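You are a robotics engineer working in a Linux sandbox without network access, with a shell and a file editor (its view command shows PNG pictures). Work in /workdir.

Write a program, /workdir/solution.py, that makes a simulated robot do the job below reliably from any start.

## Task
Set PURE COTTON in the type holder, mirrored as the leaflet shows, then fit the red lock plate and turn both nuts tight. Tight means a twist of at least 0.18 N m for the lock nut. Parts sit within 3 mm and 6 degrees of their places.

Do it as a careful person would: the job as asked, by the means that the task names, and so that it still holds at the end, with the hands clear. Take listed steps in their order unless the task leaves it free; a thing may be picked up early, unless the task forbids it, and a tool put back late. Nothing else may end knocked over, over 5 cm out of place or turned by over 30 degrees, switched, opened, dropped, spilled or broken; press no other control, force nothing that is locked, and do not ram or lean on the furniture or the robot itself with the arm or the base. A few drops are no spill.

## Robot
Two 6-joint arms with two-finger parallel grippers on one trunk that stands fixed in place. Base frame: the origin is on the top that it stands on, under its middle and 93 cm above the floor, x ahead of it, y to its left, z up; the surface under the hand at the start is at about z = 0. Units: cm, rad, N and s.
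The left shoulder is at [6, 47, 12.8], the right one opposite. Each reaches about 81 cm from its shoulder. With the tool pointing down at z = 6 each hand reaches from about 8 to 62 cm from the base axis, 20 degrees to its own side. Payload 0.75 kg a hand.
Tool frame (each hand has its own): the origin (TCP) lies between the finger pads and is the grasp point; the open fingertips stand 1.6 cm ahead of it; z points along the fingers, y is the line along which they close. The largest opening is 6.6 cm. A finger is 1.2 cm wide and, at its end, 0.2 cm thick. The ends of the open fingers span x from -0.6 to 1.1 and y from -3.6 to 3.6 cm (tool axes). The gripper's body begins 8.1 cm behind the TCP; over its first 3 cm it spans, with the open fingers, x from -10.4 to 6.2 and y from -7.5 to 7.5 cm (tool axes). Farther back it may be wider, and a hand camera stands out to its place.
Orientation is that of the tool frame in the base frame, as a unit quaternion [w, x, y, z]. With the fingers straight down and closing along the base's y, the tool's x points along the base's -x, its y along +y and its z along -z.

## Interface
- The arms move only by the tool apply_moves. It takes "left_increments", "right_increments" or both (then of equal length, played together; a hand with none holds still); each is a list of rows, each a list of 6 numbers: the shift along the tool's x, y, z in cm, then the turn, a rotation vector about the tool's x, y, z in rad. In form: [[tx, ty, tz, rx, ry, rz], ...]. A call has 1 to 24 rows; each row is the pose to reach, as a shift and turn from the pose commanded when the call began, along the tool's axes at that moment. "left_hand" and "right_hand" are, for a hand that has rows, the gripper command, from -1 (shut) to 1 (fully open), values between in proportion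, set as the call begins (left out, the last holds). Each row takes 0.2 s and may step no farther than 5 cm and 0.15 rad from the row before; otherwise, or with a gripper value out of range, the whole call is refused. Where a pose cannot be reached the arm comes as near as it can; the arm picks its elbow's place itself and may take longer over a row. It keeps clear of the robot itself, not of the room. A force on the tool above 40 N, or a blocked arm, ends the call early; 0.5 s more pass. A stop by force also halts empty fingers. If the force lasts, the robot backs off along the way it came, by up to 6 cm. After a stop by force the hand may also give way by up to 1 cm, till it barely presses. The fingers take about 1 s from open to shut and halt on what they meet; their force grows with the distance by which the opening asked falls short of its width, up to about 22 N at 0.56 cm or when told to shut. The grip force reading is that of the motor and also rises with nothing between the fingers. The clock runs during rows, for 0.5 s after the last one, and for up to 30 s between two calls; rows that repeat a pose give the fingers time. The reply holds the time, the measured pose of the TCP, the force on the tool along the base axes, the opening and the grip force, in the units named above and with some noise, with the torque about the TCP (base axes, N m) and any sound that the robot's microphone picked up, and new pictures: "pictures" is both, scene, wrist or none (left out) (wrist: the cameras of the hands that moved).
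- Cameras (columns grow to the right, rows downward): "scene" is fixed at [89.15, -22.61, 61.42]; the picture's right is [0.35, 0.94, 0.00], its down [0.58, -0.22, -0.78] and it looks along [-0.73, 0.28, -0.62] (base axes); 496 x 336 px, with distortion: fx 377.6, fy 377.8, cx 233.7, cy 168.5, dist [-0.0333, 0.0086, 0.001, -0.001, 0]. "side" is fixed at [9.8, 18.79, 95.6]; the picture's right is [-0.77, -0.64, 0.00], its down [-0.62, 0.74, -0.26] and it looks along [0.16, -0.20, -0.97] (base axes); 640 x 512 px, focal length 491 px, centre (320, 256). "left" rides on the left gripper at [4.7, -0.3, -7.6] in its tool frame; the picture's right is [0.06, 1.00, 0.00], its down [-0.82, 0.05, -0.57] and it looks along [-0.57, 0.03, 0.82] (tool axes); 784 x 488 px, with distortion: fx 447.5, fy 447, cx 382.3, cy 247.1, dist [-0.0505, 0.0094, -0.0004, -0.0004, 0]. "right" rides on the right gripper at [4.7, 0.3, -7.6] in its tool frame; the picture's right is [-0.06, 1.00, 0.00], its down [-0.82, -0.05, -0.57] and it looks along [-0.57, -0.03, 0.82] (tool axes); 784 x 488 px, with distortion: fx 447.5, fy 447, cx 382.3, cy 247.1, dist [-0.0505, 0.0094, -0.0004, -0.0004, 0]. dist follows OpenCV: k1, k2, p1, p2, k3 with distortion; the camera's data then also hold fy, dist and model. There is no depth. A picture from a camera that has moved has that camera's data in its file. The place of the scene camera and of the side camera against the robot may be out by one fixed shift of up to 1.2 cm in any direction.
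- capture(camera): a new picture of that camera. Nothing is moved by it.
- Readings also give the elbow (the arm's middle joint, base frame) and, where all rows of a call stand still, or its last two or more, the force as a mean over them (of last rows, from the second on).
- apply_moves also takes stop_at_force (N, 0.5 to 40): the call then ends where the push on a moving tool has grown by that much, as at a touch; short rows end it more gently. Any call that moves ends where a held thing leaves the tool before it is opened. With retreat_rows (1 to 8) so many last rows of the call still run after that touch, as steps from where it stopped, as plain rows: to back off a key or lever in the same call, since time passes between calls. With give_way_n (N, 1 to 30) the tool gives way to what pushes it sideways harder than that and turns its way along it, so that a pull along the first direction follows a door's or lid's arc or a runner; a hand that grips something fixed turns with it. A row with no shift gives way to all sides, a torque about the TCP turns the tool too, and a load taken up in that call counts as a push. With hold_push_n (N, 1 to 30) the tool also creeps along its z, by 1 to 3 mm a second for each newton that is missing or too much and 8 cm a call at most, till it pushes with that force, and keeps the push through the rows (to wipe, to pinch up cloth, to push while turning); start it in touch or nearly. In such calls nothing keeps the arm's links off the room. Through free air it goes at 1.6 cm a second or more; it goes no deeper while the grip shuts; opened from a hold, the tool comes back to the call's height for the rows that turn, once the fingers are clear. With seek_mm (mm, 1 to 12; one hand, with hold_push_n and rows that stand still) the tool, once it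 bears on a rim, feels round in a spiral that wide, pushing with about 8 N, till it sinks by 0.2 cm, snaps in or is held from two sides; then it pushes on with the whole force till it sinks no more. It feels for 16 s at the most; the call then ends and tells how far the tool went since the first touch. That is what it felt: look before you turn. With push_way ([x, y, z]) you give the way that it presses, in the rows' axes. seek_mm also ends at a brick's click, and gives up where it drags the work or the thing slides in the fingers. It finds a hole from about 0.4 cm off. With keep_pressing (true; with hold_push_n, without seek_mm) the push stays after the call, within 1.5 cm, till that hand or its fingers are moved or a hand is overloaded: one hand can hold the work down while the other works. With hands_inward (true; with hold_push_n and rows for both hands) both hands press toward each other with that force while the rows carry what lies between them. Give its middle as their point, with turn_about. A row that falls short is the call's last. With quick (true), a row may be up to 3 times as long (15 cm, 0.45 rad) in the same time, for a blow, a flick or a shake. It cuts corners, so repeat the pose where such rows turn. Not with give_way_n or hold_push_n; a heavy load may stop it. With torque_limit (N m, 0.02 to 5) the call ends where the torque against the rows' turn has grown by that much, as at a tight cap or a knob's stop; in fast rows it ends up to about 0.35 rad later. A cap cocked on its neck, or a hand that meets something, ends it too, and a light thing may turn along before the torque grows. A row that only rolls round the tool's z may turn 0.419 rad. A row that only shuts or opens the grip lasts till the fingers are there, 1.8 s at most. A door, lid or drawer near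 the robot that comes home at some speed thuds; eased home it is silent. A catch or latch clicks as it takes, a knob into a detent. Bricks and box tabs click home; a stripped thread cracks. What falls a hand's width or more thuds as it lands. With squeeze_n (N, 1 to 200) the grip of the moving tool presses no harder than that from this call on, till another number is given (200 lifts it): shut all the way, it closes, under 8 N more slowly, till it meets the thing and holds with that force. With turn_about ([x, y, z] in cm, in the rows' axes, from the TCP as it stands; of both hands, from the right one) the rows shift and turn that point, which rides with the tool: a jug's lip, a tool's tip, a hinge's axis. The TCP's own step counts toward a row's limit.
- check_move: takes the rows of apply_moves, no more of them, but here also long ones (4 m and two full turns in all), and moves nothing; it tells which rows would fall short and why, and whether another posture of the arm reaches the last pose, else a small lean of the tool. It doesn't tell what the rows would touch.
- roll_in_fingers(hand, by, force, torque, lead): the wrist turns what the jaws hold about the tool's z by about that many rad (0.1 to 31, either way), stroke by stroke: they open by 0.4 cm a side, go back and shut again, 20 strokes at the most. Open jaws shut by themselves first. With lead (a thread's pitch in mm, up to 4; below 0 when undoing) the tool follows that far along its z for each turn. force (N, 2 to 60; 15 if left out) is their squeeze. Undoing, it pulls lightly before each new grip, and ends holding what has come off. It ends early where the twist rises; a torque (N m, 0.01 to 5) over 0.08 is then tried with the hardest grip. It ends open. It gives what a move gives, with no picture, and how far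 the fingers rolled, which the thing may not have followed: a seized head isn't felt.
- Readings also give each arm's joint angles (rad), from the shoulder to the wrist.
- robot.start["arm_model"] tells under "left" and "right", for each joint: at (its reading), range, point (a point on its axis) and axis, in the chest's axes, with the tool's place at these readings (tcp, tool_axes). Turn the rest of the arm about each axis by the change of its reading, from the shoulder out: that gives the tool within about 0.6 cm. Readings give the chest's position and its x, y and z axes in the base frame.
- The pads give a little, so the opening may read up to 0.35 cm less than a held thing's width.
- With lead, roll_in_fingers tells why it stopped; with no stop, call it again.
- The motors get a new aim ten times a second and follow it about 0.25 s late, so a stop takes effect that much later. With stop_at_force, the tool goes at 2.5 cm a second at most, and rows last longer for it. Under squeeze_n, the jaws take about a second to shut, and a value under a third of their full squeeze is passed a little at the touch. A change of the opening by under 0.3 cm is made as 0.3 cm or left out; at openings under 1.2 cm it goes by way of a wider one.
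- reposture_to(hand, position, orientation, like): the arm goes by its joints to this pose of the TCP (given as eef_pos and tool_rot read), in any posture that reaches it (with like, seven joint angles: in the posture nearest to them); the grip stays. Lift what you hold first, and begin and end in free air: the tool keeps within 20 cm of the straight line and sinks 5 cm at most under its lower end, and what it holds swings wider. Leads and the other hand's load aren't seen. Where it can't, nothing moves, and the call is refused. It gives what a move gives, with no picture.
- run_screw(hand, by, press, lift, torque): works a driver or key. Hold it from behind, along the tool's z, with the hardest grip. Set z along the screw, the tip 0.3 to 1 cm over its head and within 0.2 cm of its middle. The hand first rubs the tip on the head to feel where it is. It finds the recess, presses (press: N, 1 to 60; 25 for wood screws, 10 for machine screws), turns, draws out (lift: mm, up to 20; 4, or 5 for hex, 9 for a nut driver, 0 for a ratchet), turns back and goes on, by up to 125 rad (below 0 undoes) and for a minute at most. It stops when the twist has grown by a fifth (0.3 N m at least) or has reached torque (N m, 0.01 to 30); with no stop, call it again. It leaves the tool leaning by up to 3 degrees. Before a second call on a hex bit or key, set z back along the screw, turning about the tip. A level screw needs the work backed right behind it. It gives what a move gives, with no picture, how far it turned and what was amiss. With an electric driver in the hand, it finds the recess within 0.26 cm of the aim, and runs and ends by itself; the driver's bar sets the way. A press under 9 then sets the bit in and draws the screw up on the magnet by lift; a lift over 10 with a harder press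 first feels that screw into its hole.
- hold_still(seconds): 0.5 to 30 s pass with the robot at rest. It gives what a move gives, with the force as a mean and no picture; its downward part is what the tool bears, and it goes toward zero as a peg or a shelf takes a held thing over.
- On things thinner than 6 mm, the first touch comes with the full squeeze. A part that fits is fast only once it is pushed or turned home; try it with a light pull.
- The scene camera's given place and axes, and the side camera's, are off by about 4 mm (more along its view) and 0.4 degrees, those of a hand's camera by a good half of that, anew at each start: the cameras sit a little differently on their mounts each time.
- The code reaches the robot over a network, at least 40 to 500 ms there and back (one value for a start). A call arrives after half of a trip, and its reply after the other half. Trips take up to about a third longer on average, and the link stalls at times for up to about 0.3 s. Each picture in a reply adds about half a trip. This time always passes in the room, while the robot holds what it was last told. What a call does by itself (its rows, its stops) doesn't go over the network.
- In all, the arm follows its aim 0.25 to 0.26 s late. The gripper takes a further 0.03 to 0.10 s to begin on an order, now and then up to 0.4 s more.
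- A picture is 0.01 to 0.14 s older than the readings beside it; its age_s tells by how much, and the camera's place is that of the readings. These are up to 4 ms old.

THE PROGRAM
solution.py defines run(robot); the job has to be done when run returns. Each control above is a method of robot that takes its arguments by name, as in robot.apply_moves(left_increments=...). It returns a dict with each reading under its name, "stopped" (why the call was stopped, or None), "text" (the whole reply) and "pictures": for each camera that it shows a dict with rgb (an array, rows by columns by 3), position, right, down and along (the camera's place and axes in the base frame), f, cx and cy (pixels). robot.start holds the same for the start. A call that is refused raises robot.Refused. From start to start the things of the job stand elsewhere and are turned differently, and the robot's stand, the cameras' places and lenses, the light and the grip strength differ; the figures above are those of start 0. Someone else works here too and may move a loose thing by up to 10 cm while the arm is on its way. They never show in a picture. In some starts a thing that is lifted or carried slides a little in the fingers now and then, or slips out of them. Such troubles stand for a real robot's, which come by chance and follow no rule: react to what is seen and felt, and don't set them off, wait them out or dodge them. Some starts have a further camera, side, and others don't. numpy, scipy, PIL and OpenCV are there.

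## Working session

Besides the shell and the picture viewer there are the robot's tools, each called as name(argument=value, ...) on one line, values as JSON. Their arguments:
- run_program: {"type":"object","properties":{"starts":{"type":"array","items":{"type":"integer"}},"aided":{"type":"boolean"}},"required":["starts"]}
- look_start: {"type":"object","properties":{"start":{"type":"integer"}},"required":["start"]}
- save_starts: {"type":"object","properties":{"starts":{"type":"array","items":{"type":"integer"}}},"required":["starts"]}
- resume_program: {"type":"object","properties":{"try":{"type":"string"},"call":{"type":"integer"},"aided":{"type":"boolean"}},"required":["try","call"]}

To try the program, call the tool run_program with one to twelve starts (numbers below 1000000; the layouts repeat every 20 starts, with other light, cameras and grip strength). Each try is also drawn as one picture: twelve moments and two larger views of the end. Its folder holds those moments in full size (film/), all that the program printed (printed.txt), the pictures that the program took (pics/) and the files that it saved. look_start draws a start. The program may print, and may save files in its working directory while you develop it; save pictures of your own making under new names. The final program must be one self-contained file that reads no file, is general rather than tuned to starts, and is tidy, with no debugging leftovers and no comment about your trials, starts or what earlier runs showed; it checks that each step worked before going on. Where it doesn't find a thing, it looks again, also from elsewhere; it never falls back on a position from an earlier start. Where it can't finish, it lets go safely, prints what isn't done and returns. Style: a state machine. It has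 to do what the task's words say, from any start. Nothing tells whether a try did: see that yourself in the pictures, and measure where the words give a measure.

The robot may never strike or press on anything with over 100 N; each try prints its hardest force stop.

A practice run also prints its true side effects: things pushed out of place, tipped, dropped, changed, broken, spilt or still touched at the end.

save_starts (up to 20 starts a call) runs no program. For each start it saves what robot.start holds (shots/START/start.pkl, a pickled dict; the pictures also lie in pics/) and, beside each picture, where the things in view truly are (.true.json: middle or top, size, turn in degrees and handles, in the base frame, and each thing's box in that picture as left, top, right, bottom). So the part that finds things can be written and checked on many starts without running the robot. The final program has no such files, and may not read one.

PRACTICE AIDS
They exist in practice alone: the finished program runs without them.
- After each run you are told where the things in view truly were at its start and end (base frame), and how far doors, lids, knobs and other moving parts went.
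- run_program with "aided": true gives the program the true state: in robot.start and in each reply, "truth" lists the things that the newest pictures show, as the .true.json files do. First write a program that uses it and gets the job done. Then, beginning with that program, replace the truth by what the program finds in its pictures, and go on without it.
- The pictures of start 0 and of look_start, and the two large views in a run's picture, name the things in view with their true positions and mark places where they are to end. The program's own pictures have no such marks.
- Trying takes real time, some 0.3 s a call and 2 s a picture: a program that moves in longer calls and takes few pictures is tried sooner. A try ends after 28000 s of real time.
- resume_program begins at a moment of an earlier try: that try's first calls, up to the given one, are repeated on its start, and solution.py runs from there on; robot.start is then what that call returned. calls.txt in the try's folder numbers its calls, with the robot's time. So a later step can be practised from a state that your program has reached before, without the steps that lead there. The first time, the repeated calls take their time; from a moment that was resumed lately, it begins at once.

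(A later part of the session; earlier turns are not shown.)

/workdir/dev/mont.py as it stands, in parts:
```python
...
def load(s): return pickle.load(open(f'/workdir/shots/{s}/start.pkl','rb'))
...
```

View /workdir/view/a.png

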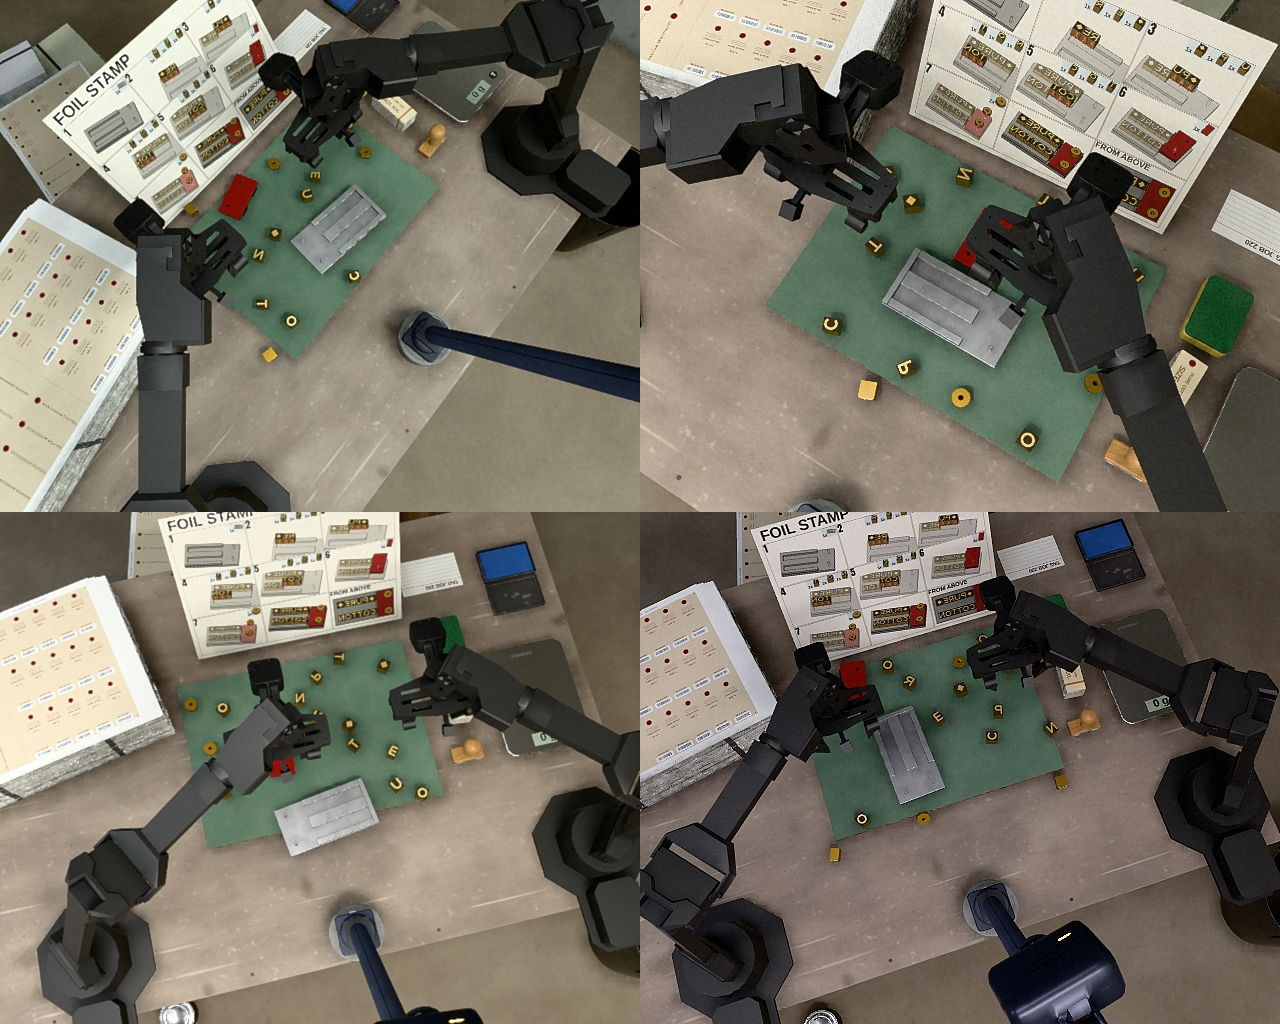

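View /workdir/view/b.png

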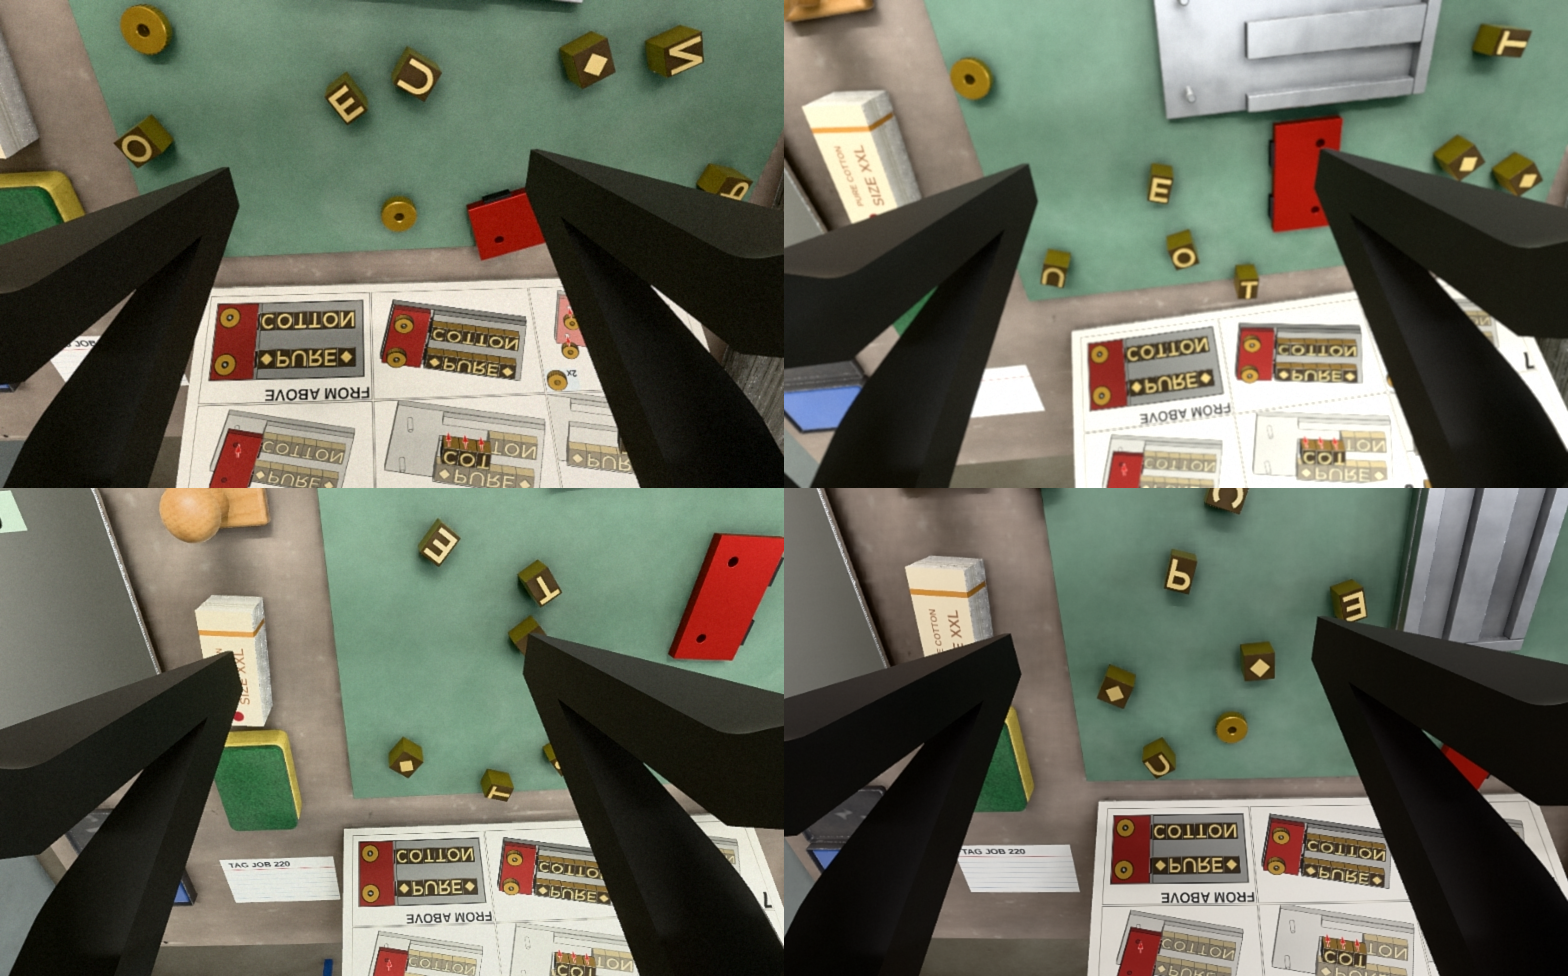

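View /workdir/view/c.png

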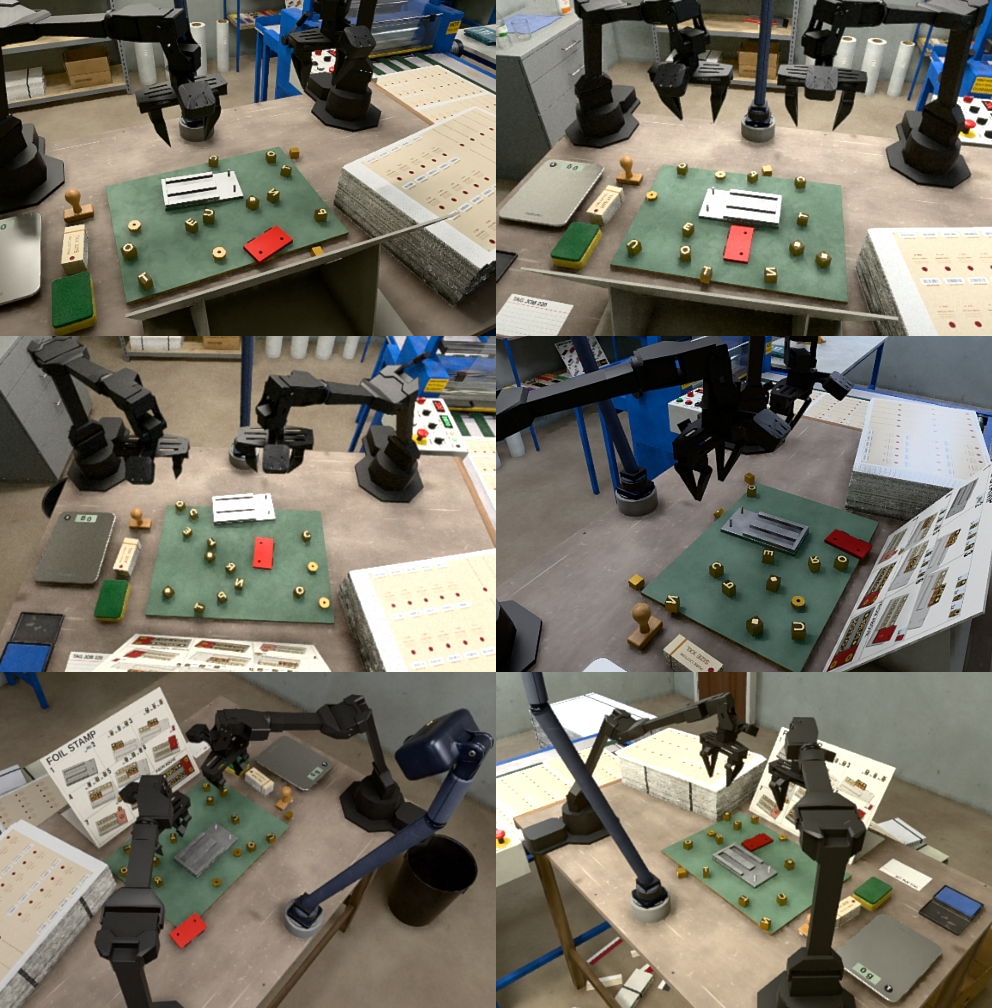

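```bash
cd /workdir; cat > dev/base.py <<'E'
import numpy as np, cv2, pickle, os, sys, time
from scipy.spatial.transform import Rotation as Rot
np.set_printoptions(precision=2,suppress=True,linewidth=160)
def qR(q): return Rot.from_quat([q[1],q[2],q[3],q[0]]).as_matrix()
def rv(v): return Rot.from_rotvec(v).as_matrix()
def lg(R): return Rot.from_matrix(R).as_rotvec()
DOWN=np.diag([-1.,1,-1])
def Rz(a): return rv([0,0,a])
def tool(yaw=0,pitch=0,roll=0): return Rz(np.radians(yaw))@DOWN@rv([0,np.radians(pitch),0])@rv([np.radians(roll),0,0])
class X:
    def __init__(s,robot):
        s.r=robot; s.last=robot.start; s.log=[]
        s.cmd={h:s.meas(h) for h in('left','right')}
    def meas(s,h): return np.array(s.last[h+'_eef_pos']),qR(s.last[h+'_tool_rot'])
    def rec(s,r,tag=''):
        s.last=r; s.log.append((tag,{h:(c[0].copy(),c[1].copy()) for h,c in s.cmd.items()},r)); return r
    def go(s,h,p,R=None,step=3.,astep=.13,hold=1,tag='',**kw):
        p0,R0=s.cmd[h]; p=np.array(p,float); R=R0 if R is None else R
        d=R0.T@(p-p0); w=lg(R0.T@R)
        n=int(max(1,np.ceil(np.linalg.norm(d)/step),np.ceil(np.linalg.norm(w)/astep)))
        if n+hold>24:
            s.go(h,(p+p0)/2,R0@rv(w/2),step,astep,0,**{k:v for k,v in kw.items() if k!='pictures'}); return s.go(h,p,R,step,astep,hold,tag,**kw)
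        rows=[list(np.r_[d,w]*min(1,(i+1)/n)) for i in range(n+hold)]
        if 'grip' in kw: kw[h+'_hand']=kw.pop('grip')
        r=s.r.apply_moves(**{h+'_increments':rows},**kw)
        s.cmd[h]=(p,R)
        s.rec(r,tag)
        pm,Rm=s.meas(h)
        print(tag,h,'t',r['time'],'cmd',p,'err',pm-p,np.degrees(lg(Rm@R.T)),'F',r[h+'_contact_force'],'gap',r[h+'_finger_gap'],r[h+'_grip_force'],r['stopped'])
        return r
    def save(s,name='log.pkl'): pickle.dump(s.log,open(name,'wb'))
E
cat > solution.py <<'E'
import sys,os
sys.path.insert(0,'/workdir/dev')
print(os.getcwd(), os.listdir('.'))
from base import *
def run(robot):
    x=X(robot)
    print(dir(robot))
    x.go('left',[25,35,25],tool(0))
    r=x.go('right',[48,0,22],tool(0,-20),pictures='wrist',tag='leaf')
    print(r['text'])
    r=x.go('right',[50,-8,18],tool(0,-15),pictures='wrist',tag='leaf')
    r=x.go('right',[50,8,18],tool(0,-15),pictures='wrist',tag='leaf')
    r=x.go('right',[36,0.6,14],tool(0,30),pictures='wrist',tag='hold')
    r=x.go('right',[33,0.6,12],tool(0,0),pictures='wrist',tag='hold')
    r=x.go('right',[30,-4,9],tool(0,0),pictures='wrist',tag='hold')
    r=x.go('right',[34,-4,9],tool(90,0),pictures='wrist',tag='hold')
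    r=x.go('right',[41,2,8],tool(0,0),pictures='wrist',tag='plate')
    r=x.go('right',[44,-3,8],tool(90,0),pictures='wrist',tag='plate')
    r=x.go('right',[33,-20.7,8],tool(0,0),pictures='wrist',tag='nut')
    r=robot.capture(camera='side'); print(r['text']); print(r.keys())
    x.save()
E
```

```text
(no output)
```

run_program(starts=[1], aided=true)

```text
start 1: the program ran to its end; ended at 32 s after 12 calls; force stops 0; side effects: none; picture: runs/002_start1/film.png
truly, at the start (base frame, cm): type holder middle [34.0, 0.6, 2.7], turned -90.0 degrees; diamond type middle [46.0, 18.9, 2.3], turned -52.0 degrees; letter e type middle [43.3, -9.3, 2.3], turned -107.0 degrees; letter r type middle [18.5, 4.8, 0.9], turned -109.0 degrees; letter u type middle [49.9, -18.8, 2.3], turned -112.0 degrees; letter p type middle [23.4, 1.7, 2.3], turned 53.0 degrees; diamond type middle [44.0, 13.6, 2.3], turned 39.0 degrees; letter n type middle [51.5, 9.1, 2.3], turned 13.0 degrees; letter o type middle [49.5, -8.1, 2.3], turned -76.0 degrees; letter t type middle [53.6, -2.9, 2.3], turned 85.0 degrees; letter t type middle [35.7, 14.5, 2.3], turned 171.0 degrees; letter o type middle [23.4, -16.4, 2.3], turned 175.0 degrees; letter c type middle [23.3, 13.4, 2.3], turned -160.0 degrees; lock plate middle [44.5, 1.7, 1.6], turned 90.0 degrees; lock nut middle [34.3, -20.7, 1.8], turned 2.0 degrees; lock nut middle [23.8, -6.4, 1.8], turned -126.0 degrees
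truly, at the end (base frame, cm): type holder middle [34.0, 0.6, 2.7], turned -90.0 degrees; diamond type middle [46.0, 18.9, 2.3], turned -52.0 degrees; letter e type middle [43.3, -9.3, 2.3], turned -107.0 degrees; letter r type middle [18.5, 4.8, 0.9], turned -109.0 degrees; letter u type middle [49.9, -18.8, 2.3], turned -112.0 degrees; letter p type middle [23.4, 1.7, 2.3], turned 53.0 degrees; diamond type middle [44.0, 13.6, 2.3], turned 39.0 degrees; letter n type middle [51.5, 9.1, 2.3], turned 13.0 degrees; letter o type middle [49.5, -8.1, 2.3], turned -76.0 degrees; letter t type middle [53.6, -2.9, 2.3], turned 85.0 degrees; letter t type middle [35.7, 14.5, 2.3], turned 171.0 degrees; letter o type middle [23.4, -16.4, 2.3], turned 175.0 degrees; letter c type middle [23.3, 13.4, 2.3], turned -160.0 degrees; lock plate middle [44.5, 1.7, 1.6], turned 90.0 degrees; lock nut middle [34.3, -20.7, 1.8], turned 2.0 degrees; lock nut middle [23.8, -6.4, 1.8], turned -126.0 degrees
_module__', '__ne__', '__new__', '__reduce__', '__reduce_ex__', '__repr__', '__setattr__', '__sizeof__', '__static_attributes__', '__str__', '__subclasshook__', '__weakref__', '_answer', '_n', 'start']
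 left t 2.5 cmd [25. 35. 25.] err [ 0.17 -0.16  0.08] [-0.23  0.    0.  ] F [7.0, -6.1, 3.9] gap 6.61 0.1 None
leaf right t 4.1 cmd [48.  0. 22.] err [-7.94 -5.22  1.47] [-0.57 11.85 -0.1 ] F [-3.6, -5.1, -0.3] gap 6.61 0.0 None
time: 4.1
left_eef_pos: [25.15, 34.87, 25.06]
left_tool_rot: [-0.001, 0.0, 1.0, -0.002]
left_contact_force: [6.7, -3.9, 4.0]
left_wrist_torque: [-0.03, -0.21, 0.02]
left_finger_gap: 6.61
left_grip_force: 0.2
left_joint angles: [0.562, -0.435, 0.0, 1.922, 0.003, 1.655, 0.562]
left_elbow: [-0.1, 50.91, 42.5]
right_eef_pos: [40.06, -5.22, 23.47]
right_tool_rot: [0.071, 0.0, 0.997, -0.005]
right_contact_force: [-3.6, -5.1, -0.3]
right_wrist_torque: [-0.19, 0.28, -0.01]
right_finger_gap: 6.61
right_grip_force: 0.0
right_joint angles: [0.93, 0.815, 0.0, 0.264, -0.131, 1.984, 0.873]
right_elbow: [21.49, -26.21, 29.11]
right hand out of reach, approached as far as the arm can: row 3 (row 3: the arm is stretched; short by 1.0 cm and 0.017 rad)
right joints allow a turn about the tool's z of: [2.094, -3.84]
chest position: [0.0, 0.01, 12.79]
chest axes: [[1.0, 0.0, 0.0], [0.0, 1.0, 0.0], [0.0, 0.0, 1.0]]
leaf right t 6.3 cmd [50. -8. 18.] err [-8.65 -5.34 -0.5 ] [-1.95 13.28 -0.14] F [1.6, 1.1, -3.6] gap 6.61 0.0 None
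leaf right t 8.3 cmd [50.  8. 18.] err [ -8.57 -12.57   0.55] [-0.83 12.14  0.12] F [3.1, 2.8, 1.5] gap 6.61 0.2 None
hold right t 11.0 cmd [36.   0.6 14. ] err [ -9.26 -12.5    2.59] [-1.87 12.35 -0.33] F [-0.1, 1.1, -6.6] gap 6.61 0.0 None
hold right t 13.3 cmd [33.   0.6 12. ] err [ -9.39 -12.46   3.87] [-1.03 11.93  0.23] F [8.1, 12.6, 2.0] gap 6.61 0.0 None
hold right t 15.2 cmd [30. -4.  9.] err [ -9.94 -12.53   4.84] [-1.03 11.59  0.23] F [7.6, 10.7, 0.2] gap 6.61 0.1 None
hold right t 19.1 cmd [34. -4.  9.] err [-10.32 -12.76   4.7 ] [ 0.   10.88  0.08] F [-6.7, -8.1, -3.4] gap 6.61 0.0 None
plate right t 22.9 cmd [41.  2.  8.] err [-10.57 -12.57   3.44] [ 0.23 11.02  0.11] F [-9.3, -11.2, -4.4] gap 6.61 0.1 None
plate right t 26.9 cmd [44. -3.  8.] err [-10.54 -12.48   1.63] [-1.22 12.26 -0.16] F [10.9, 11.8, -0.1] gap 6.61 0.0 None
nut right t 30.7 cmd [ 33.  -20.7   8. ] err [-10.21 -12.39   4.7 ] [ 0.23 11.36  0.11] F [8.7, 6.2, 0.2] gap 6.61 0.1 None
taken
dict_keys(['stopped', 'text', 'taken', 'truth', 'pictures'])
```

```bash
cd /workdir; ls -R runs/002_start1 | head -80; head -c 1500 runs/002_start1/printed.txt; cat runs/002_start1/calls.txt | cut -c1-200
```

```text
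runs/002_start1:
calls.txt
film
film.png
log.pkl
pics
printed.txt
solution.py

runs/002_start1/film:
00_0s.png
01_0s.png
02_6s.png
03_6s.png
04_13s.png
05_13s.png
06_19s.png
07_19s.png
08_27s.png
09_27s.png
10_32s.png
11_32s.png

runs/002_start1/pics:
000_left.json
000_left.png
000_right.json
000_right.png
000_scene.json
000_scene.png
000_side.json
000_side.png
002_right.json
002_right.png
003_right.json
003_right.png
005_right.json
005_right.png
006_right.json
006_right.png
007_right.json
007_right.png
009_right.json
009_right.png
010_right.json
010_right.png
012_right.json
012_right.png
013_right.json
013_right.png
015_right.json
015_right.png
016_side.json
016_side.png
/workdir/runs/002_start1 ['.link', 'solution.py', 'printed.txt', 'pics']
['Refused', '__class__', '__delattr__', '__dict__', '__dir__', '__doc__', '__eq__', '__firstlineno__', '__format__', '__ge__', '__getattr__', '__getattribute__', '__getstate__', '__gt__', '__hash__', '__init__', '__init_subclass__', '__le__', '__lt__', '__module__', '__ne__', '__new__', '__reduce__', '__reduce_ex__', '__repr__', '__setattr__', '__sizeof__', '__static_attributes__', '__str__', '__subclasshook__', '__weakref__', '_answer', '_n', 'start']
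 left t 2.5 cmd [25. 35. 25.] err [ 0.17 -0.16  0.08] [-0.23  0.    0.  ] F [7.0, -6.1, 3.9] gap 6.61 0.1 None
leaf right t 4.1 cmd [48.  0. 22.] err [-7.94 -5.22  1.47] [-0.57 11.85 -0.1 ] F [-3.6, -5.1, -0.3] gap 6.61 0.0 None
time: 4.1
left_eef_pos: [25.15, 34.87, 25.06]
left_tool_rot: [-0.001, 0.0, 1.0, -0.002]
left_contact_force: [6.7, -3.9, 4.0]
left_wrist_torque: [-0.03, -0.21, 0.02]
left_finger_gap: 6.61
left_grip_force: 0.2
left_joint angles: [0.562, -0.435, 0.0, 1.922, 0.003, 1.655, 0.562]
left_elbow: [-0.1, 50.91, 42.5]
right_eef_pos: [40.06, -5.22, 23.47]
right_tool_rot: [0.071, 0.0, 0.997, -0.005]
right_contact_force: [-3.6, -5.1, -0.3]
right_wrist_torque: [-0.19, 0.28, -0.01]
right_finger_gap: 6.61
right_grip_force: 0.0
right_joint angles: [0.93, 0.815, 0.0, 0.264, -0.131, 1.984, 0.873]
right_elbow: [21.49, -26.21, 29.11]
right hand out of reach, approached as far as the arm can: row 3 (row 3: the arm is stretched; short by 1.0 cm and 0.017 r1 2.5 s apply_moves
2 4.1 s apply_moves
3 6.3 s apply_moves
4 8.3 s apply_moves
5 11.0 s apply_moves
6 13.3 s apply_moves
7 15.2 s apply_moves
8 19.1 s apply_moves
9 22.9 s apply_moves
10 26.9 s apply_moves
11 30.7 s apply_moves
12 31.3 s capture
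```

View /workdir/runs/002_start1/film.png

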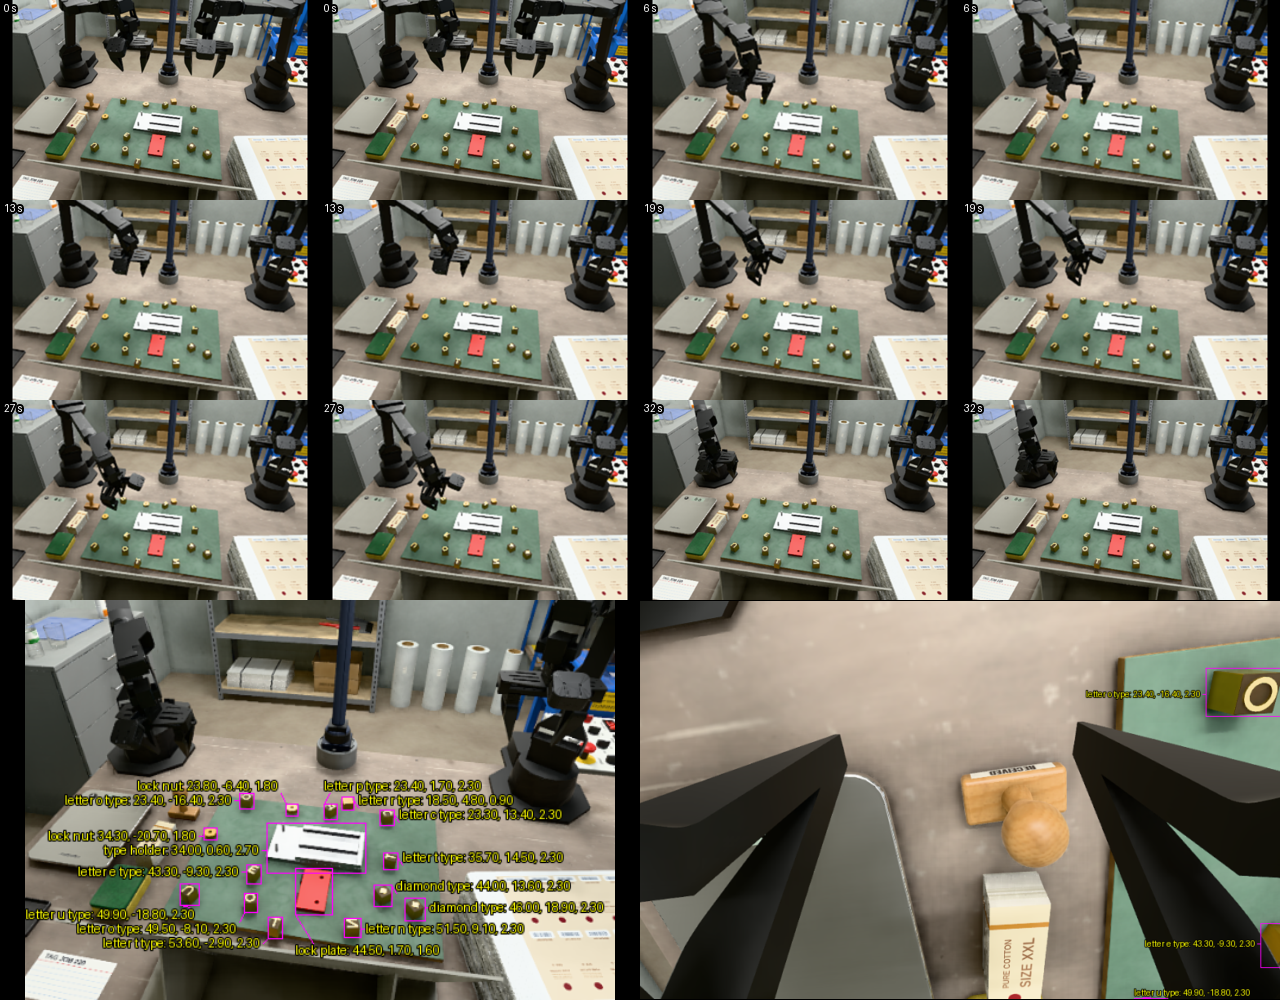

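```bash
cd /workdir; cat >> dev/base.py <<'E'

CT=np.array([[0,0,1.],[0,1,0],[-1,0,0]])
MIR=np.diag([1.,-1,1])
def Ry(a): return rv([0,a,0])
def Rx(a): return rv([a,0,0])
L1=np.hypot(6,30); A1=np.arctan2(6,30); L2=30.; L3=19.97; SH=np.array([6,-47,12.8])
def fk(h,q):
    q1,q2,_,q4,q5,q6,q7=q
    Ra=Rz(q1)@Ry(q2); el=SH+Ra@[6,0,30]
    Rb=Ra@Ry(q4-np.pi/2); w=el+Rb@[L2,0,0]
    R=Rb@Rx(q5)@Ry(q6)@Rx(q7)@CT; p=w+R[:,2]*L3
    return (MIR@p,MIR@R@MIR) if h=='left' else (p,R)
def ik(h,p,R):
    p=np.array(p,float)
    if h=='left': p,R=MIR@p,MIR@R@MIR
    w=p-L3*R[:,2]-SH; q1=np.arctan2(w[1],w[0]); r=np.hypot(w[0],w[1]); d=np.hypot(r,w[2])
    if d>L1+L2: return None,d
    b=np.arccos((d*d-L1*L1-L2*L2)/(2*L1*L2))
    q2=np.arctan2(r,w[2])-np.arctan2(L2*np.sin(b),L1+L2*np.cos(b))-A1; q4=b+A1
    M=(Rz(q1)@Ry(q2+q4-np.pi/2)).T@R@CT.T
    q6=np.arccos(M[0,0]); q5=np.arctan2(M[1,0],-M[2,0]); q7=np.arctan2(M[0,1],M[0,2])
    return np.array([q1,q2,0,q4,q5,q6,q7]),d
E
cat > dev/t1.py <<'E'
from base import *
L=pickle.load(open('/workdir/runs/002_start1/log.pkl','rb'))
for tag,c,r in L:
  for h in('left','right'):
    q=r[h+'_joint angles']; p,R=fk(h,q)
    print(h,p-r[h+'_eef_pos'],np.degrees(lg(R.T@qR(r[h+'_tool_rot']))),ik(h,r[h+'_eef_pos'],qR(r[h+'_tool_rot']))[0]-q)
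print(L[-1][2].keys()); print(L[-1][2]['truth'])
E
cd dev; python3 t1.py
```

```text
left [0.02 0.   0.06] [ 0.04 -0.01 -0.01] [ 0. -0.  0.  0.  0. -0.  0.]
right [ 0.02  0.04 -0.08] [-0.02 -0.07  0.06] [ 0. -0.  0.  0. -0.  0.  0.]
left [ 0.01 -0.01  0.02] [ 0.1   0.   -0.01] [-0. -0.  0.  0.  0. -0. -0.]
right [ 0.07 -0.01 -0.06] [-0.09 -0.06 -0.02] [ 0.   -0.01  0.    0.02  0.   -0.01  0.  ]
left [ 0.02 -0.01  0.03] [-0.   -0.06 -0.02] [ 0. -0.  0.  0. -0. -0.  0.]
right [ 0.07 -0.02 -0.07] [-0.03 -0.05  0.01] [ 0. -0.  0.  0. -0. -0.  0.]
left [ 0.04 -0.03  0.05] [-0.   -0.06 -0.02] [ 0. -0.  0.  0. -0. -0.  0.]
right [ 0.04  0.01 -0.04] [0.01 0.04 0.09] [ 0. -0.  0.  0.  0.  0.  0.]
left [ 0.03 -0.03 -0.  ] [ 0.06 -0.04 -0.02] [-0. -0.  0.  0.  0. -0. -0.]
right [0.04 0.04 0.03] [ 0.05  0.07 -0.01] [-0. -0.  0.  0.  0. -0. -0.]
left [ 0.02 -0.02  0.04] [ 0.03  0.01 -0.02] [-0. -0.  0.  0.  0. -0. -0.]
right [0.01 0.04 0.01] [ 0.09 -0.03  0.1 ] [ 0. -0.  0.  0. -0.  0.  0.]
left [ 0.03 -0.03  0.04] [ 0.03  0.01 -0.02] [-0. -0.  0.  0.  0. -0. -0.]
right [ 0.06  0.06 -0.  ] [-0.01 -0.03 -0.03] [ 0. -0.  0.  0. -0. -0.  0.]
left [ 0.01 -0.    0.03] [ 0.03  0.01 -0.14] [-0. -0.  0.  0.  0. -0.  0.]
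right [ 0.04 -0.01 -0.04] [ 0.06 -0.1   0.03] [ 0. -0.  0.  0.  0. -0.  0.]
left [ 0.02 -0.01  0.02] [ 0.03  0.01 -0.14] [-0. -0.  0.  0.  0. -0.  0.]
right [0.   0.05 0.01] [-0.06 -0.03  0.15] [-0. -0.  0.  0.  0. -0.  0.]
left [ 0.06 -0.01  0.01] [ 0.03  0.01 -0.08] [ 0. -0.  0.  0.  0. -0.  0.]
right [ 0.03  0.02 -0.03] [ 0.05 -0.05  0.1 ] [ 0. -0.  0.  0.  0. -0.  0.]
left [ 0.05 -0.    0.04] [-0.03 -0.01 -0.08] [ 0. -0.  0.  0. -0. -0.  0.]
right [0.06 0.02 0.01] [-0.05 -0.06  0.04] [ 0. -0.  0.  0.  0. -0.  0.]
dict_keys(['stopped', 'text', 'time', 'left_eef_pos', 'left_tool_rot', 'left_contact_force', 'left_wrist_torque', 'left_finger_gap', 'left_grip_force', 'left_joint angles', 'left_elbow', 'right_eef_pos', 'right_tool_rot', 'right_contact_force', 'right_wrist_torque', 'right_finger_gap', 'right_grip_force', 'right_joint angles', 'right_elbow', "right joints allow a turn about the tool's z of", 'chest position', 'chest axes', 'truth', 'pictures'])
[{'name': 'type holder', 'centre': [34.0, 0.6, 2.7], 'size': [17.8, 9.2, 3.1], 'yaw': -90.0, 'tilt': 0, 'foot_top_z': [1.1, 4.2]}, {'name': 'diamond type', 'centre': [46.0, 18.9, 2.3], 'size': [2.1, 2.2, 2.3], 'yaw': -52.0, 'tilt': 0, 'foot_top_z': [1.1, 3.4]}, {'name': 'letter e type', 'centre': [43.3, -9.3, 2.3], 'size': [1.6, 2.2, 2.3], 'yaw': -107.0, 'tilt': 0, 'foot_top_z': [1.1, 3.4]}, {'name': 'letter r type', 'centre': [18.5, 4.8, 0.9], 'size': [1.8, 2.2, 2.3], 'yaw': -109.0, 'tilt': 90, 'foot_top_z': [0.0, 1.8]}, {'name': 'letter u type', 'centre': [49.9, -18.8, 2.3], 'size': [2.0, 2.2, 2.3], 'yaw': -112.0, 'tilt': 0, 'foot_top_z': [1.1, 3.4]}, {'name': 'letter p type', 'centre': [23.4, 1.7, 2.3], 'size': [1.7, 2.2, 2.3], 'yaw': 53.0, 'tilt': 0, 'foot_top_z': [1.1, 3.4]}, {'name': 'diamond type', 'centre': [44.0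, 13.6, 2.3], 'size': [2.1, 2.2, 2.3], 'yaw': 39.0, 'tilt': 0, 'foot_top_z': [1.1, 3.4]}, {'name': 'letter n type', 'centre': [51.5, 9.1, 2.3], 'size': [1.9, 2.2, 2.3], 'yaw': 13.0, 'tilt': 0, 'foot_top_z': [1.1, 3.4]}, {'name': 'letter o type', 'centre': [49.5, -8.1, 2.3], 'size': [2.0, 2.2, 2.3], 'yaw': -76.0, 'tilt': 0, 'foot_top_z': [1.1, 3.4]}, {'name': 'letter t type', 'centre': [53.6, -2.9, 2.3], 'size': [1.7, 2.2, 2.3], 'yaw': 85.0, 'tilt': 0, 'foot_top_z': [1.1, 3.4]}, {'name': 'letter t type', 'centre': [35.7, 14.5, 2.3], 'size': [1.7, 2.2, 2.3], 'yaw': 171.0, 'tilt': 0, 'foot_top_z': [1.1, 3.4]}, {'name': 'letter o type', 'centre': [23.4, -16.4, 2.3], 'size': [2.0, 2.2, 2.3], 'yaw': 175.0, 'tilt': 0, 'foot_top_z': [1.1, 3.4]}, {'name': 'letter c type', 'centre': [23.3, 13.4, 2.3], 'size': [1.8, 2.2, 2.3], 'yaw': -160.0, 'tilt': 0, 'foot_top_z': [1.1, 3.4]}, {'name': 'lock plate', 'centre': [44.5, 1.7, 1.6], 'size': [5.2, 9.0, 0.9], 'yaw': 90.0, 'tilt': 0, 'foot_top_z': [1.1, 2.0]}, {'name': 'lock nut', 'centre': [34.3, -20.7, 1.8], 'size': [2.5, 2.5, 1.3], 'yaw': 2.0, 'tilt': 0, 'foot_top_z': [1.1, 2.4]}, {'name': 'lock nut', 'centre': [23.8, -6.4, 1.8], 'size': [2.5, 2.5, 1.3], 'yaw': -126.0, 'tilt': 0, 'foot_top_z': [1.1, 2.4]}]
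```

```bash
cd /workdir; cat > solution.py <<'E'
import sys,os
sys.path.insert(0,'/workdir/dev')
from base import *
def run(robot):
    x=X(robot)
    def look(h,target,yaw,pitch,dist,tag):
        R=tool(yaw,pitch)
        cam=np.array([4.7,0.3 if h=='right' else -0.3,-7.6]); al=np.array([-0.57,0,0.82])
        al=rv([0,0.25,0])@al
        p=np.array(target)-R@(cam+al*dist)
        q,d=ik(h,p,R)
        print(tag,p,q,d)
        if q is None or d>60 or p[2]<5.5 or abs(q[6])>3: print('skip'); return
        p0=x.cmd[h][0]
        x.go(h,p,R,pictures='wrist',tag=tag,hold=2)
    x.go('left',[22,30,22],tool(0))
    x.go('right',[40,-12,20],tool(0,-10))
    r=x.go('right',[50,-12,17],tool(0,-25),pictures='wrist',tag='leaf')
    r=x.go('right',[50,-4,15],tool(15,-35),pictures='wrist',tag='leaf')
    x.go('right',[36,-8,16],tool(0,0))
    look('right',[34,0.6,2],0,15,19,'hold')
    look('right',[34,-4,2],0,0,14,'hold')
    look('right',[34,-4,2],0,-25,14,'hold')
    look('right',[34,0,2],90,0,17,'hold')
    look('right',[34,-4,2],90,-25,15,'hold')
    look('right',[34,5,2],90,-25,15,'hold')
    look('right',[34,2,2],170,0,17,'hold')
    look('right',[44.5,1.7,2],90,-25,14,'plate')
    look('right',[44.5,1.7,2],45,-15,14,'plate')
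    x.go('right',[36,-15,12],tool(0,0))
    look('right',[34.3,-20.7,2],0,0,13,'nut')
    look('right',[34.3,-20.7,2],0,-30,12.5,'nut')
    look('right',[43.3,-9.3,3],0,-30,12,'E')
    look('right',[43.3,-9.3,3],0,0,12,'E')
    look('right',[23.4,-16.4,3],0,0,12,'O')
    look('right',[18.5,4.8,1],60,-10,14,'R')
    x.go('right',[22,-30,20],tool(0,0),grip=-1,hold=5,pictures='wrist')
    x.go('left',[30,10,16],tool(0))
    look('left',[34,5,2],0,0,15,'hold')
    look('left',[34,5,2],-90,0,15,'hold')
    look('left',[44.5,1.7,2],-90,-25,14,'plate')
    look('left',[44,13.6,3],0,0,12,'D')
    x.save()
E
```

```text
(no output)
```

run_program(starts=[1], aided=true)

```text
start 1: the program ran to its end; ended at 73 s after 26 calls; force stops 0; side effects: none; picture: runs/003_start1/film.png
truly, at the start (base frame, cm): type holder middle [34.0, 0.6, 2.7], turned -90.0 degrees; diamond type middle [46.0, 18.9, 2.3], turned -52.0 degrees; letter e type middle [43.3, -9.3, 2.3], turned -107.0 degrees; letter r type middle [18.5, 4.8, 0.9], turned -109.0 degrees; letter u type middle [49.9, -18.8, 2.3], turned -112.0 degrees; letter p type middle [23.4, 1.7, 2.3], turned 53.0 degrees; diamond type middle [44.0, 13.6, 2.3], turned 39.0 degrees; letter n type middle [51.5, 9.1, 2.3], turned 13.0 degrees; letter o type middle [49.5, -8.1, 2.3], turned -76.0 degrees; letter t type middle [53.6, -2.9, 2.3], turned 85.0 degrees; letter t type middle [35.7, 14.5, 2.3], turned 171.0 degrees; letter o type middle [23.4, -16.4, 2.3], turned 175.0 degrees; letter c type middle [23.3, 13.4, 2.3], turned -160.0 degrees; lock plate middle [44.5, 1.7, 1.6], turned 90.0 degrees; lock nut middle [34.3, -20.7, 1.8], turned 2.0 degrees; lock nut middle [23.8, -6.4, 1.8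], turned -126.0 degrees
truly, at the end (base frame, cm): type holder middle [34.0, 0.6, 2.7], turned -90.0 degrees; diamond type middle [46.0, 18.9, 2.3], turned -52.0 degrees; letter e type middle [43.3, -9.3, 2.3], turned -107.0 degrees; letter r type middle [18.5, 4.8, 0.9], turned -109.0 degrees; letter u type middle [49.9, -18.8, 2.3], turned -112.0 degrees; letter p type middle [23.4, 1.7, 2.3], turned 53.0 degrees; diamond type middle [44.0, 13.6, 2.3], turned 39.0 degrees; letter n type middle [51.5, 9.1, 2.3], turned 13.0 degrees; letter o type middle [49.5, -8.1, 2.3], turned -76.0 degrees; letter t type middle [53.6, -2.9, 2.3], turned 85.0 degrees; letter t type middle [35.7, 14.5, 2.3], turned 171.0 degrees; letter o type middle [23.4, -16.4, 2.3], turned 175.0 degrees; letter c type middle [23.3, 13.4, 2.3], turned -160.0 degrees; lock plate middle [44.5, 1.7, 1.6], turned 90.0 degrees; lock nut middle [34.3, -20.7, 1.8], turned 2.0 degrees; lock nut middle [23.8, -6.4, 1.8], turned -126.0 degrees
[43.58  0.35  7.26] err [ 0.04 -0.1   0.42] [ 0.2  -0.23  0.21] F [-13.4, -17.8, -3.3] gap 6.61 0.1 None
 right t 36.7 cmd [ 36. -15.  12.] err [ 0.04  0.23 -0.78] [-0.34  0.23  0.57] F [9.5, 11.8, -0.6] gap 6.61 0.0 None
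nut [ 34.46 -21.     6.56] [0.74 0.21 0.   1.86 0.   1.07 0.74] 40.919483032381166
nut right t 38.6 cmd [ 34.46 -21.     6.56] err [-0.01  0.1  -0.6 ] [-0.34  0.69  0.  ] F [9.9, 10.0, -2.0] gap 6.61 0.1 None
nut [ 32.54 -21.     5.71] [ 1.    0.06  0.    2.21 -0.71  0.7   1.52] 32.46942684227842
nut right t 41.1 cmd [ 32.54 -21.     5.71] err [ 0.11 -0.06 -0.42] [-0.63  0.34 -0.29] F [6.4, 8.9, -3.5] gap 6.61 0.1 None
E [41.93 -9.6   6.39] [ 0.96  0.46  0.    1.57 -0.56  0.88  1.28] 46.80016951145699
E right t 43.6 cmd [41.93 -9.6   6.39] err [-0.17  0.09  0.39] [ 0.61 -0.27 -0.07] F [-8.7, -11.3, -1.1] gap 6.61 0.2 None
E [43.81 -9.6   6.63] [0.78 0.69 0.   1.07 0.   1.38 0.78] 54.940653344145346
E right t 46.1 cmd [43.81 -9.6   6.63] err [-0.13  0.05  0.43] [ 0.57 -0.23  0.34] F [-14.4, -13.6, -2.6] gap 6.61 0.0 None
O [ 23.91 -16.7    6.63] [1.04 0.11 0.   1.99 0.   1.03 1.04] 37.80334705945909
O right t 49.2 cmd [ 23.91 -16.7    6.63] err [ 0.12 -0.03 -0.51] [-0.69  0.34  0.34] F [6.8, 10.4, -1.0] gap 6.61 0.0 None
R [18.19  3.66  6.38] [ 1.35  0.53  0.    1.37 -0.06  1.08  0.33] 50.55621346662201
R right t 52.5 cmd [18.19  3.66  6.38] err [ 0.05 -0.2   0.31] [ 0.1  -0.53 -0.06] F [-1.6, -9.6, 1.5] gap 6.61 0.2 None
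 right t 57.2 cmd [ 22. -30.  20.] err [0.14 0.18 0.02] [ 0.34 -0.34  0.11] F [6.7, 8.3, 2.5] gap 0.0 24.4 None
 left t 60.1 cmd [30. 10. 16.] err [-0.05  0.23  0.33] [-0.46 -0.11 -0.23] F [-6.1, 11.6, -3.9] gap 6.61 0.0 None
hold [33.46  5.3   8.43] [0.99 0.55 0.   1.26 0.   1.34 0.99] 52.3099486111485
hold left t 62.2 cmd [33.46  5.3   8.43] err [-0.23  0.15  0.34] [0.11 0.23 0.  ] F [-8.7, 11.2, 0.1] gap 6.61 0.0 None
hold [34.3   5.54  8.43] [ 0.97  0.56  0.    1.24  0.    1.35 -0.6 ] 52.565949183009394
hold left t 66.3 cmd [34.3   5.54  8.43] err [-0.06 -0.04  0.33] [-0.16 -0.    0.32] F [-1.5, 1.1, 2.4] gap 6.61 0.1 None
plate [44.8  4.2  6.9] [ 0.72  0.65  0.    1.19  0.38  1.03 -1.  ] 53.245842959859274
plate left t 68.5 cmd [44.8  4.2  6.9] err [-0.1  -0.06  0.3 ] [-0.07 -0.13 -0.22] F [0.2, 0.7, 3.6] gap 6.61 0.0 None
D [44.51 13.9   6.63] [0.71 0.59 0.   1.24 0.   1.31 0.71] 52.61886849290793
D left t 72.6 cmd [44.51 13.9   6.63] err [-0.23  0.04 -0.32] [ 0.23  0.46 -0.11] F [-8.7, 6.0, -3.5] gap 6.61 0.1 None
```

```bash
cd /workdir; cat > dev/sheet.py <<'E'
import cv2,sys,glob,os,numpy as np
# sheet.py out cols scale files...
out=sys.argv[1]; cols=int(sys.argv[2]); sc=float(sys.argv[3]); fs=sys.argv[4:]
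ims=[]
for f in fs:
    im=cv2.imread(f); im=cv2.resize(im,None,fx=sc,fy=sc,interpolation=cv2.INTER_AREA if sc<1 else cv2.INTER_CUBIC)
    cv2.putText(im,os.path.basename(f)[:-4],(4,14),0,.5,(0,255,255),1); ims.append(im)
H=max(i.shape[0] for i in ims);W=max(i.shape[1] for i in ims)
ims=[cv2.copyMakeBorder(i,0,H-i.shape[0],0,W-i.shape[1],0) for i in ims]
while len(ims)%cols: ims.append(ims[0]*0)
cv2.imwrite(out,np.vstack([np.hstack(ims[i:i+cols]) for i in range(0,len(ims),cols)]))
E
ls runs/003_start1/pics/*.png | tr '\n' ' '; F=($(ls runs/003_start1/pics/*.png | grep -v 000_)); python3 dev/sheet.py view/a.png 2 1 ${F[@]:0:6}; python3 dev/sheet.py view/b.png 2 1 ${F[@]:6:6}; python3 dev/sheet.py view/c.png 2 1 ${F[@]:12:6}; grep -c skip runs/003_start1/printed.txt
```

```text
runs/003_start1/pics/000_left.png runs/003_start1/pics/000_right.png runs/003_start1/pics/000_scene.png runs/003_start1/pics/000_side.png runs/003_start1/pics/003_right.png runs/003_start1/pics/005_right.png runs/003_start1/pics/007_right.png runs/003_start1/pics/009_right.png runs/003_start1/pics/010_right.png runs/003_start1/pics/012_right.png runs/003_start1/pics/013_right.png runs/003_start1/pics/014_right.png runs/003_start1/pics/016_right.png runs/003_start1/pics/017_right.png runs/003_start1/pics/020_right.png runs/003_start1/pics/021_right.png runs/003_start1/pics/023_right.png runs/003_start1/pics/024_right.png runs/003_start1/pics/025_right.png runs/003_start1/pics/027_right.png runs/003_start1/pics/028_right.png runs/003_start1/pics/031_left.png runs/003_start1/pics/032_left.png runs/003_start1/pics/034_left.png runs/003_start1/pics/035_left.png 1
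```

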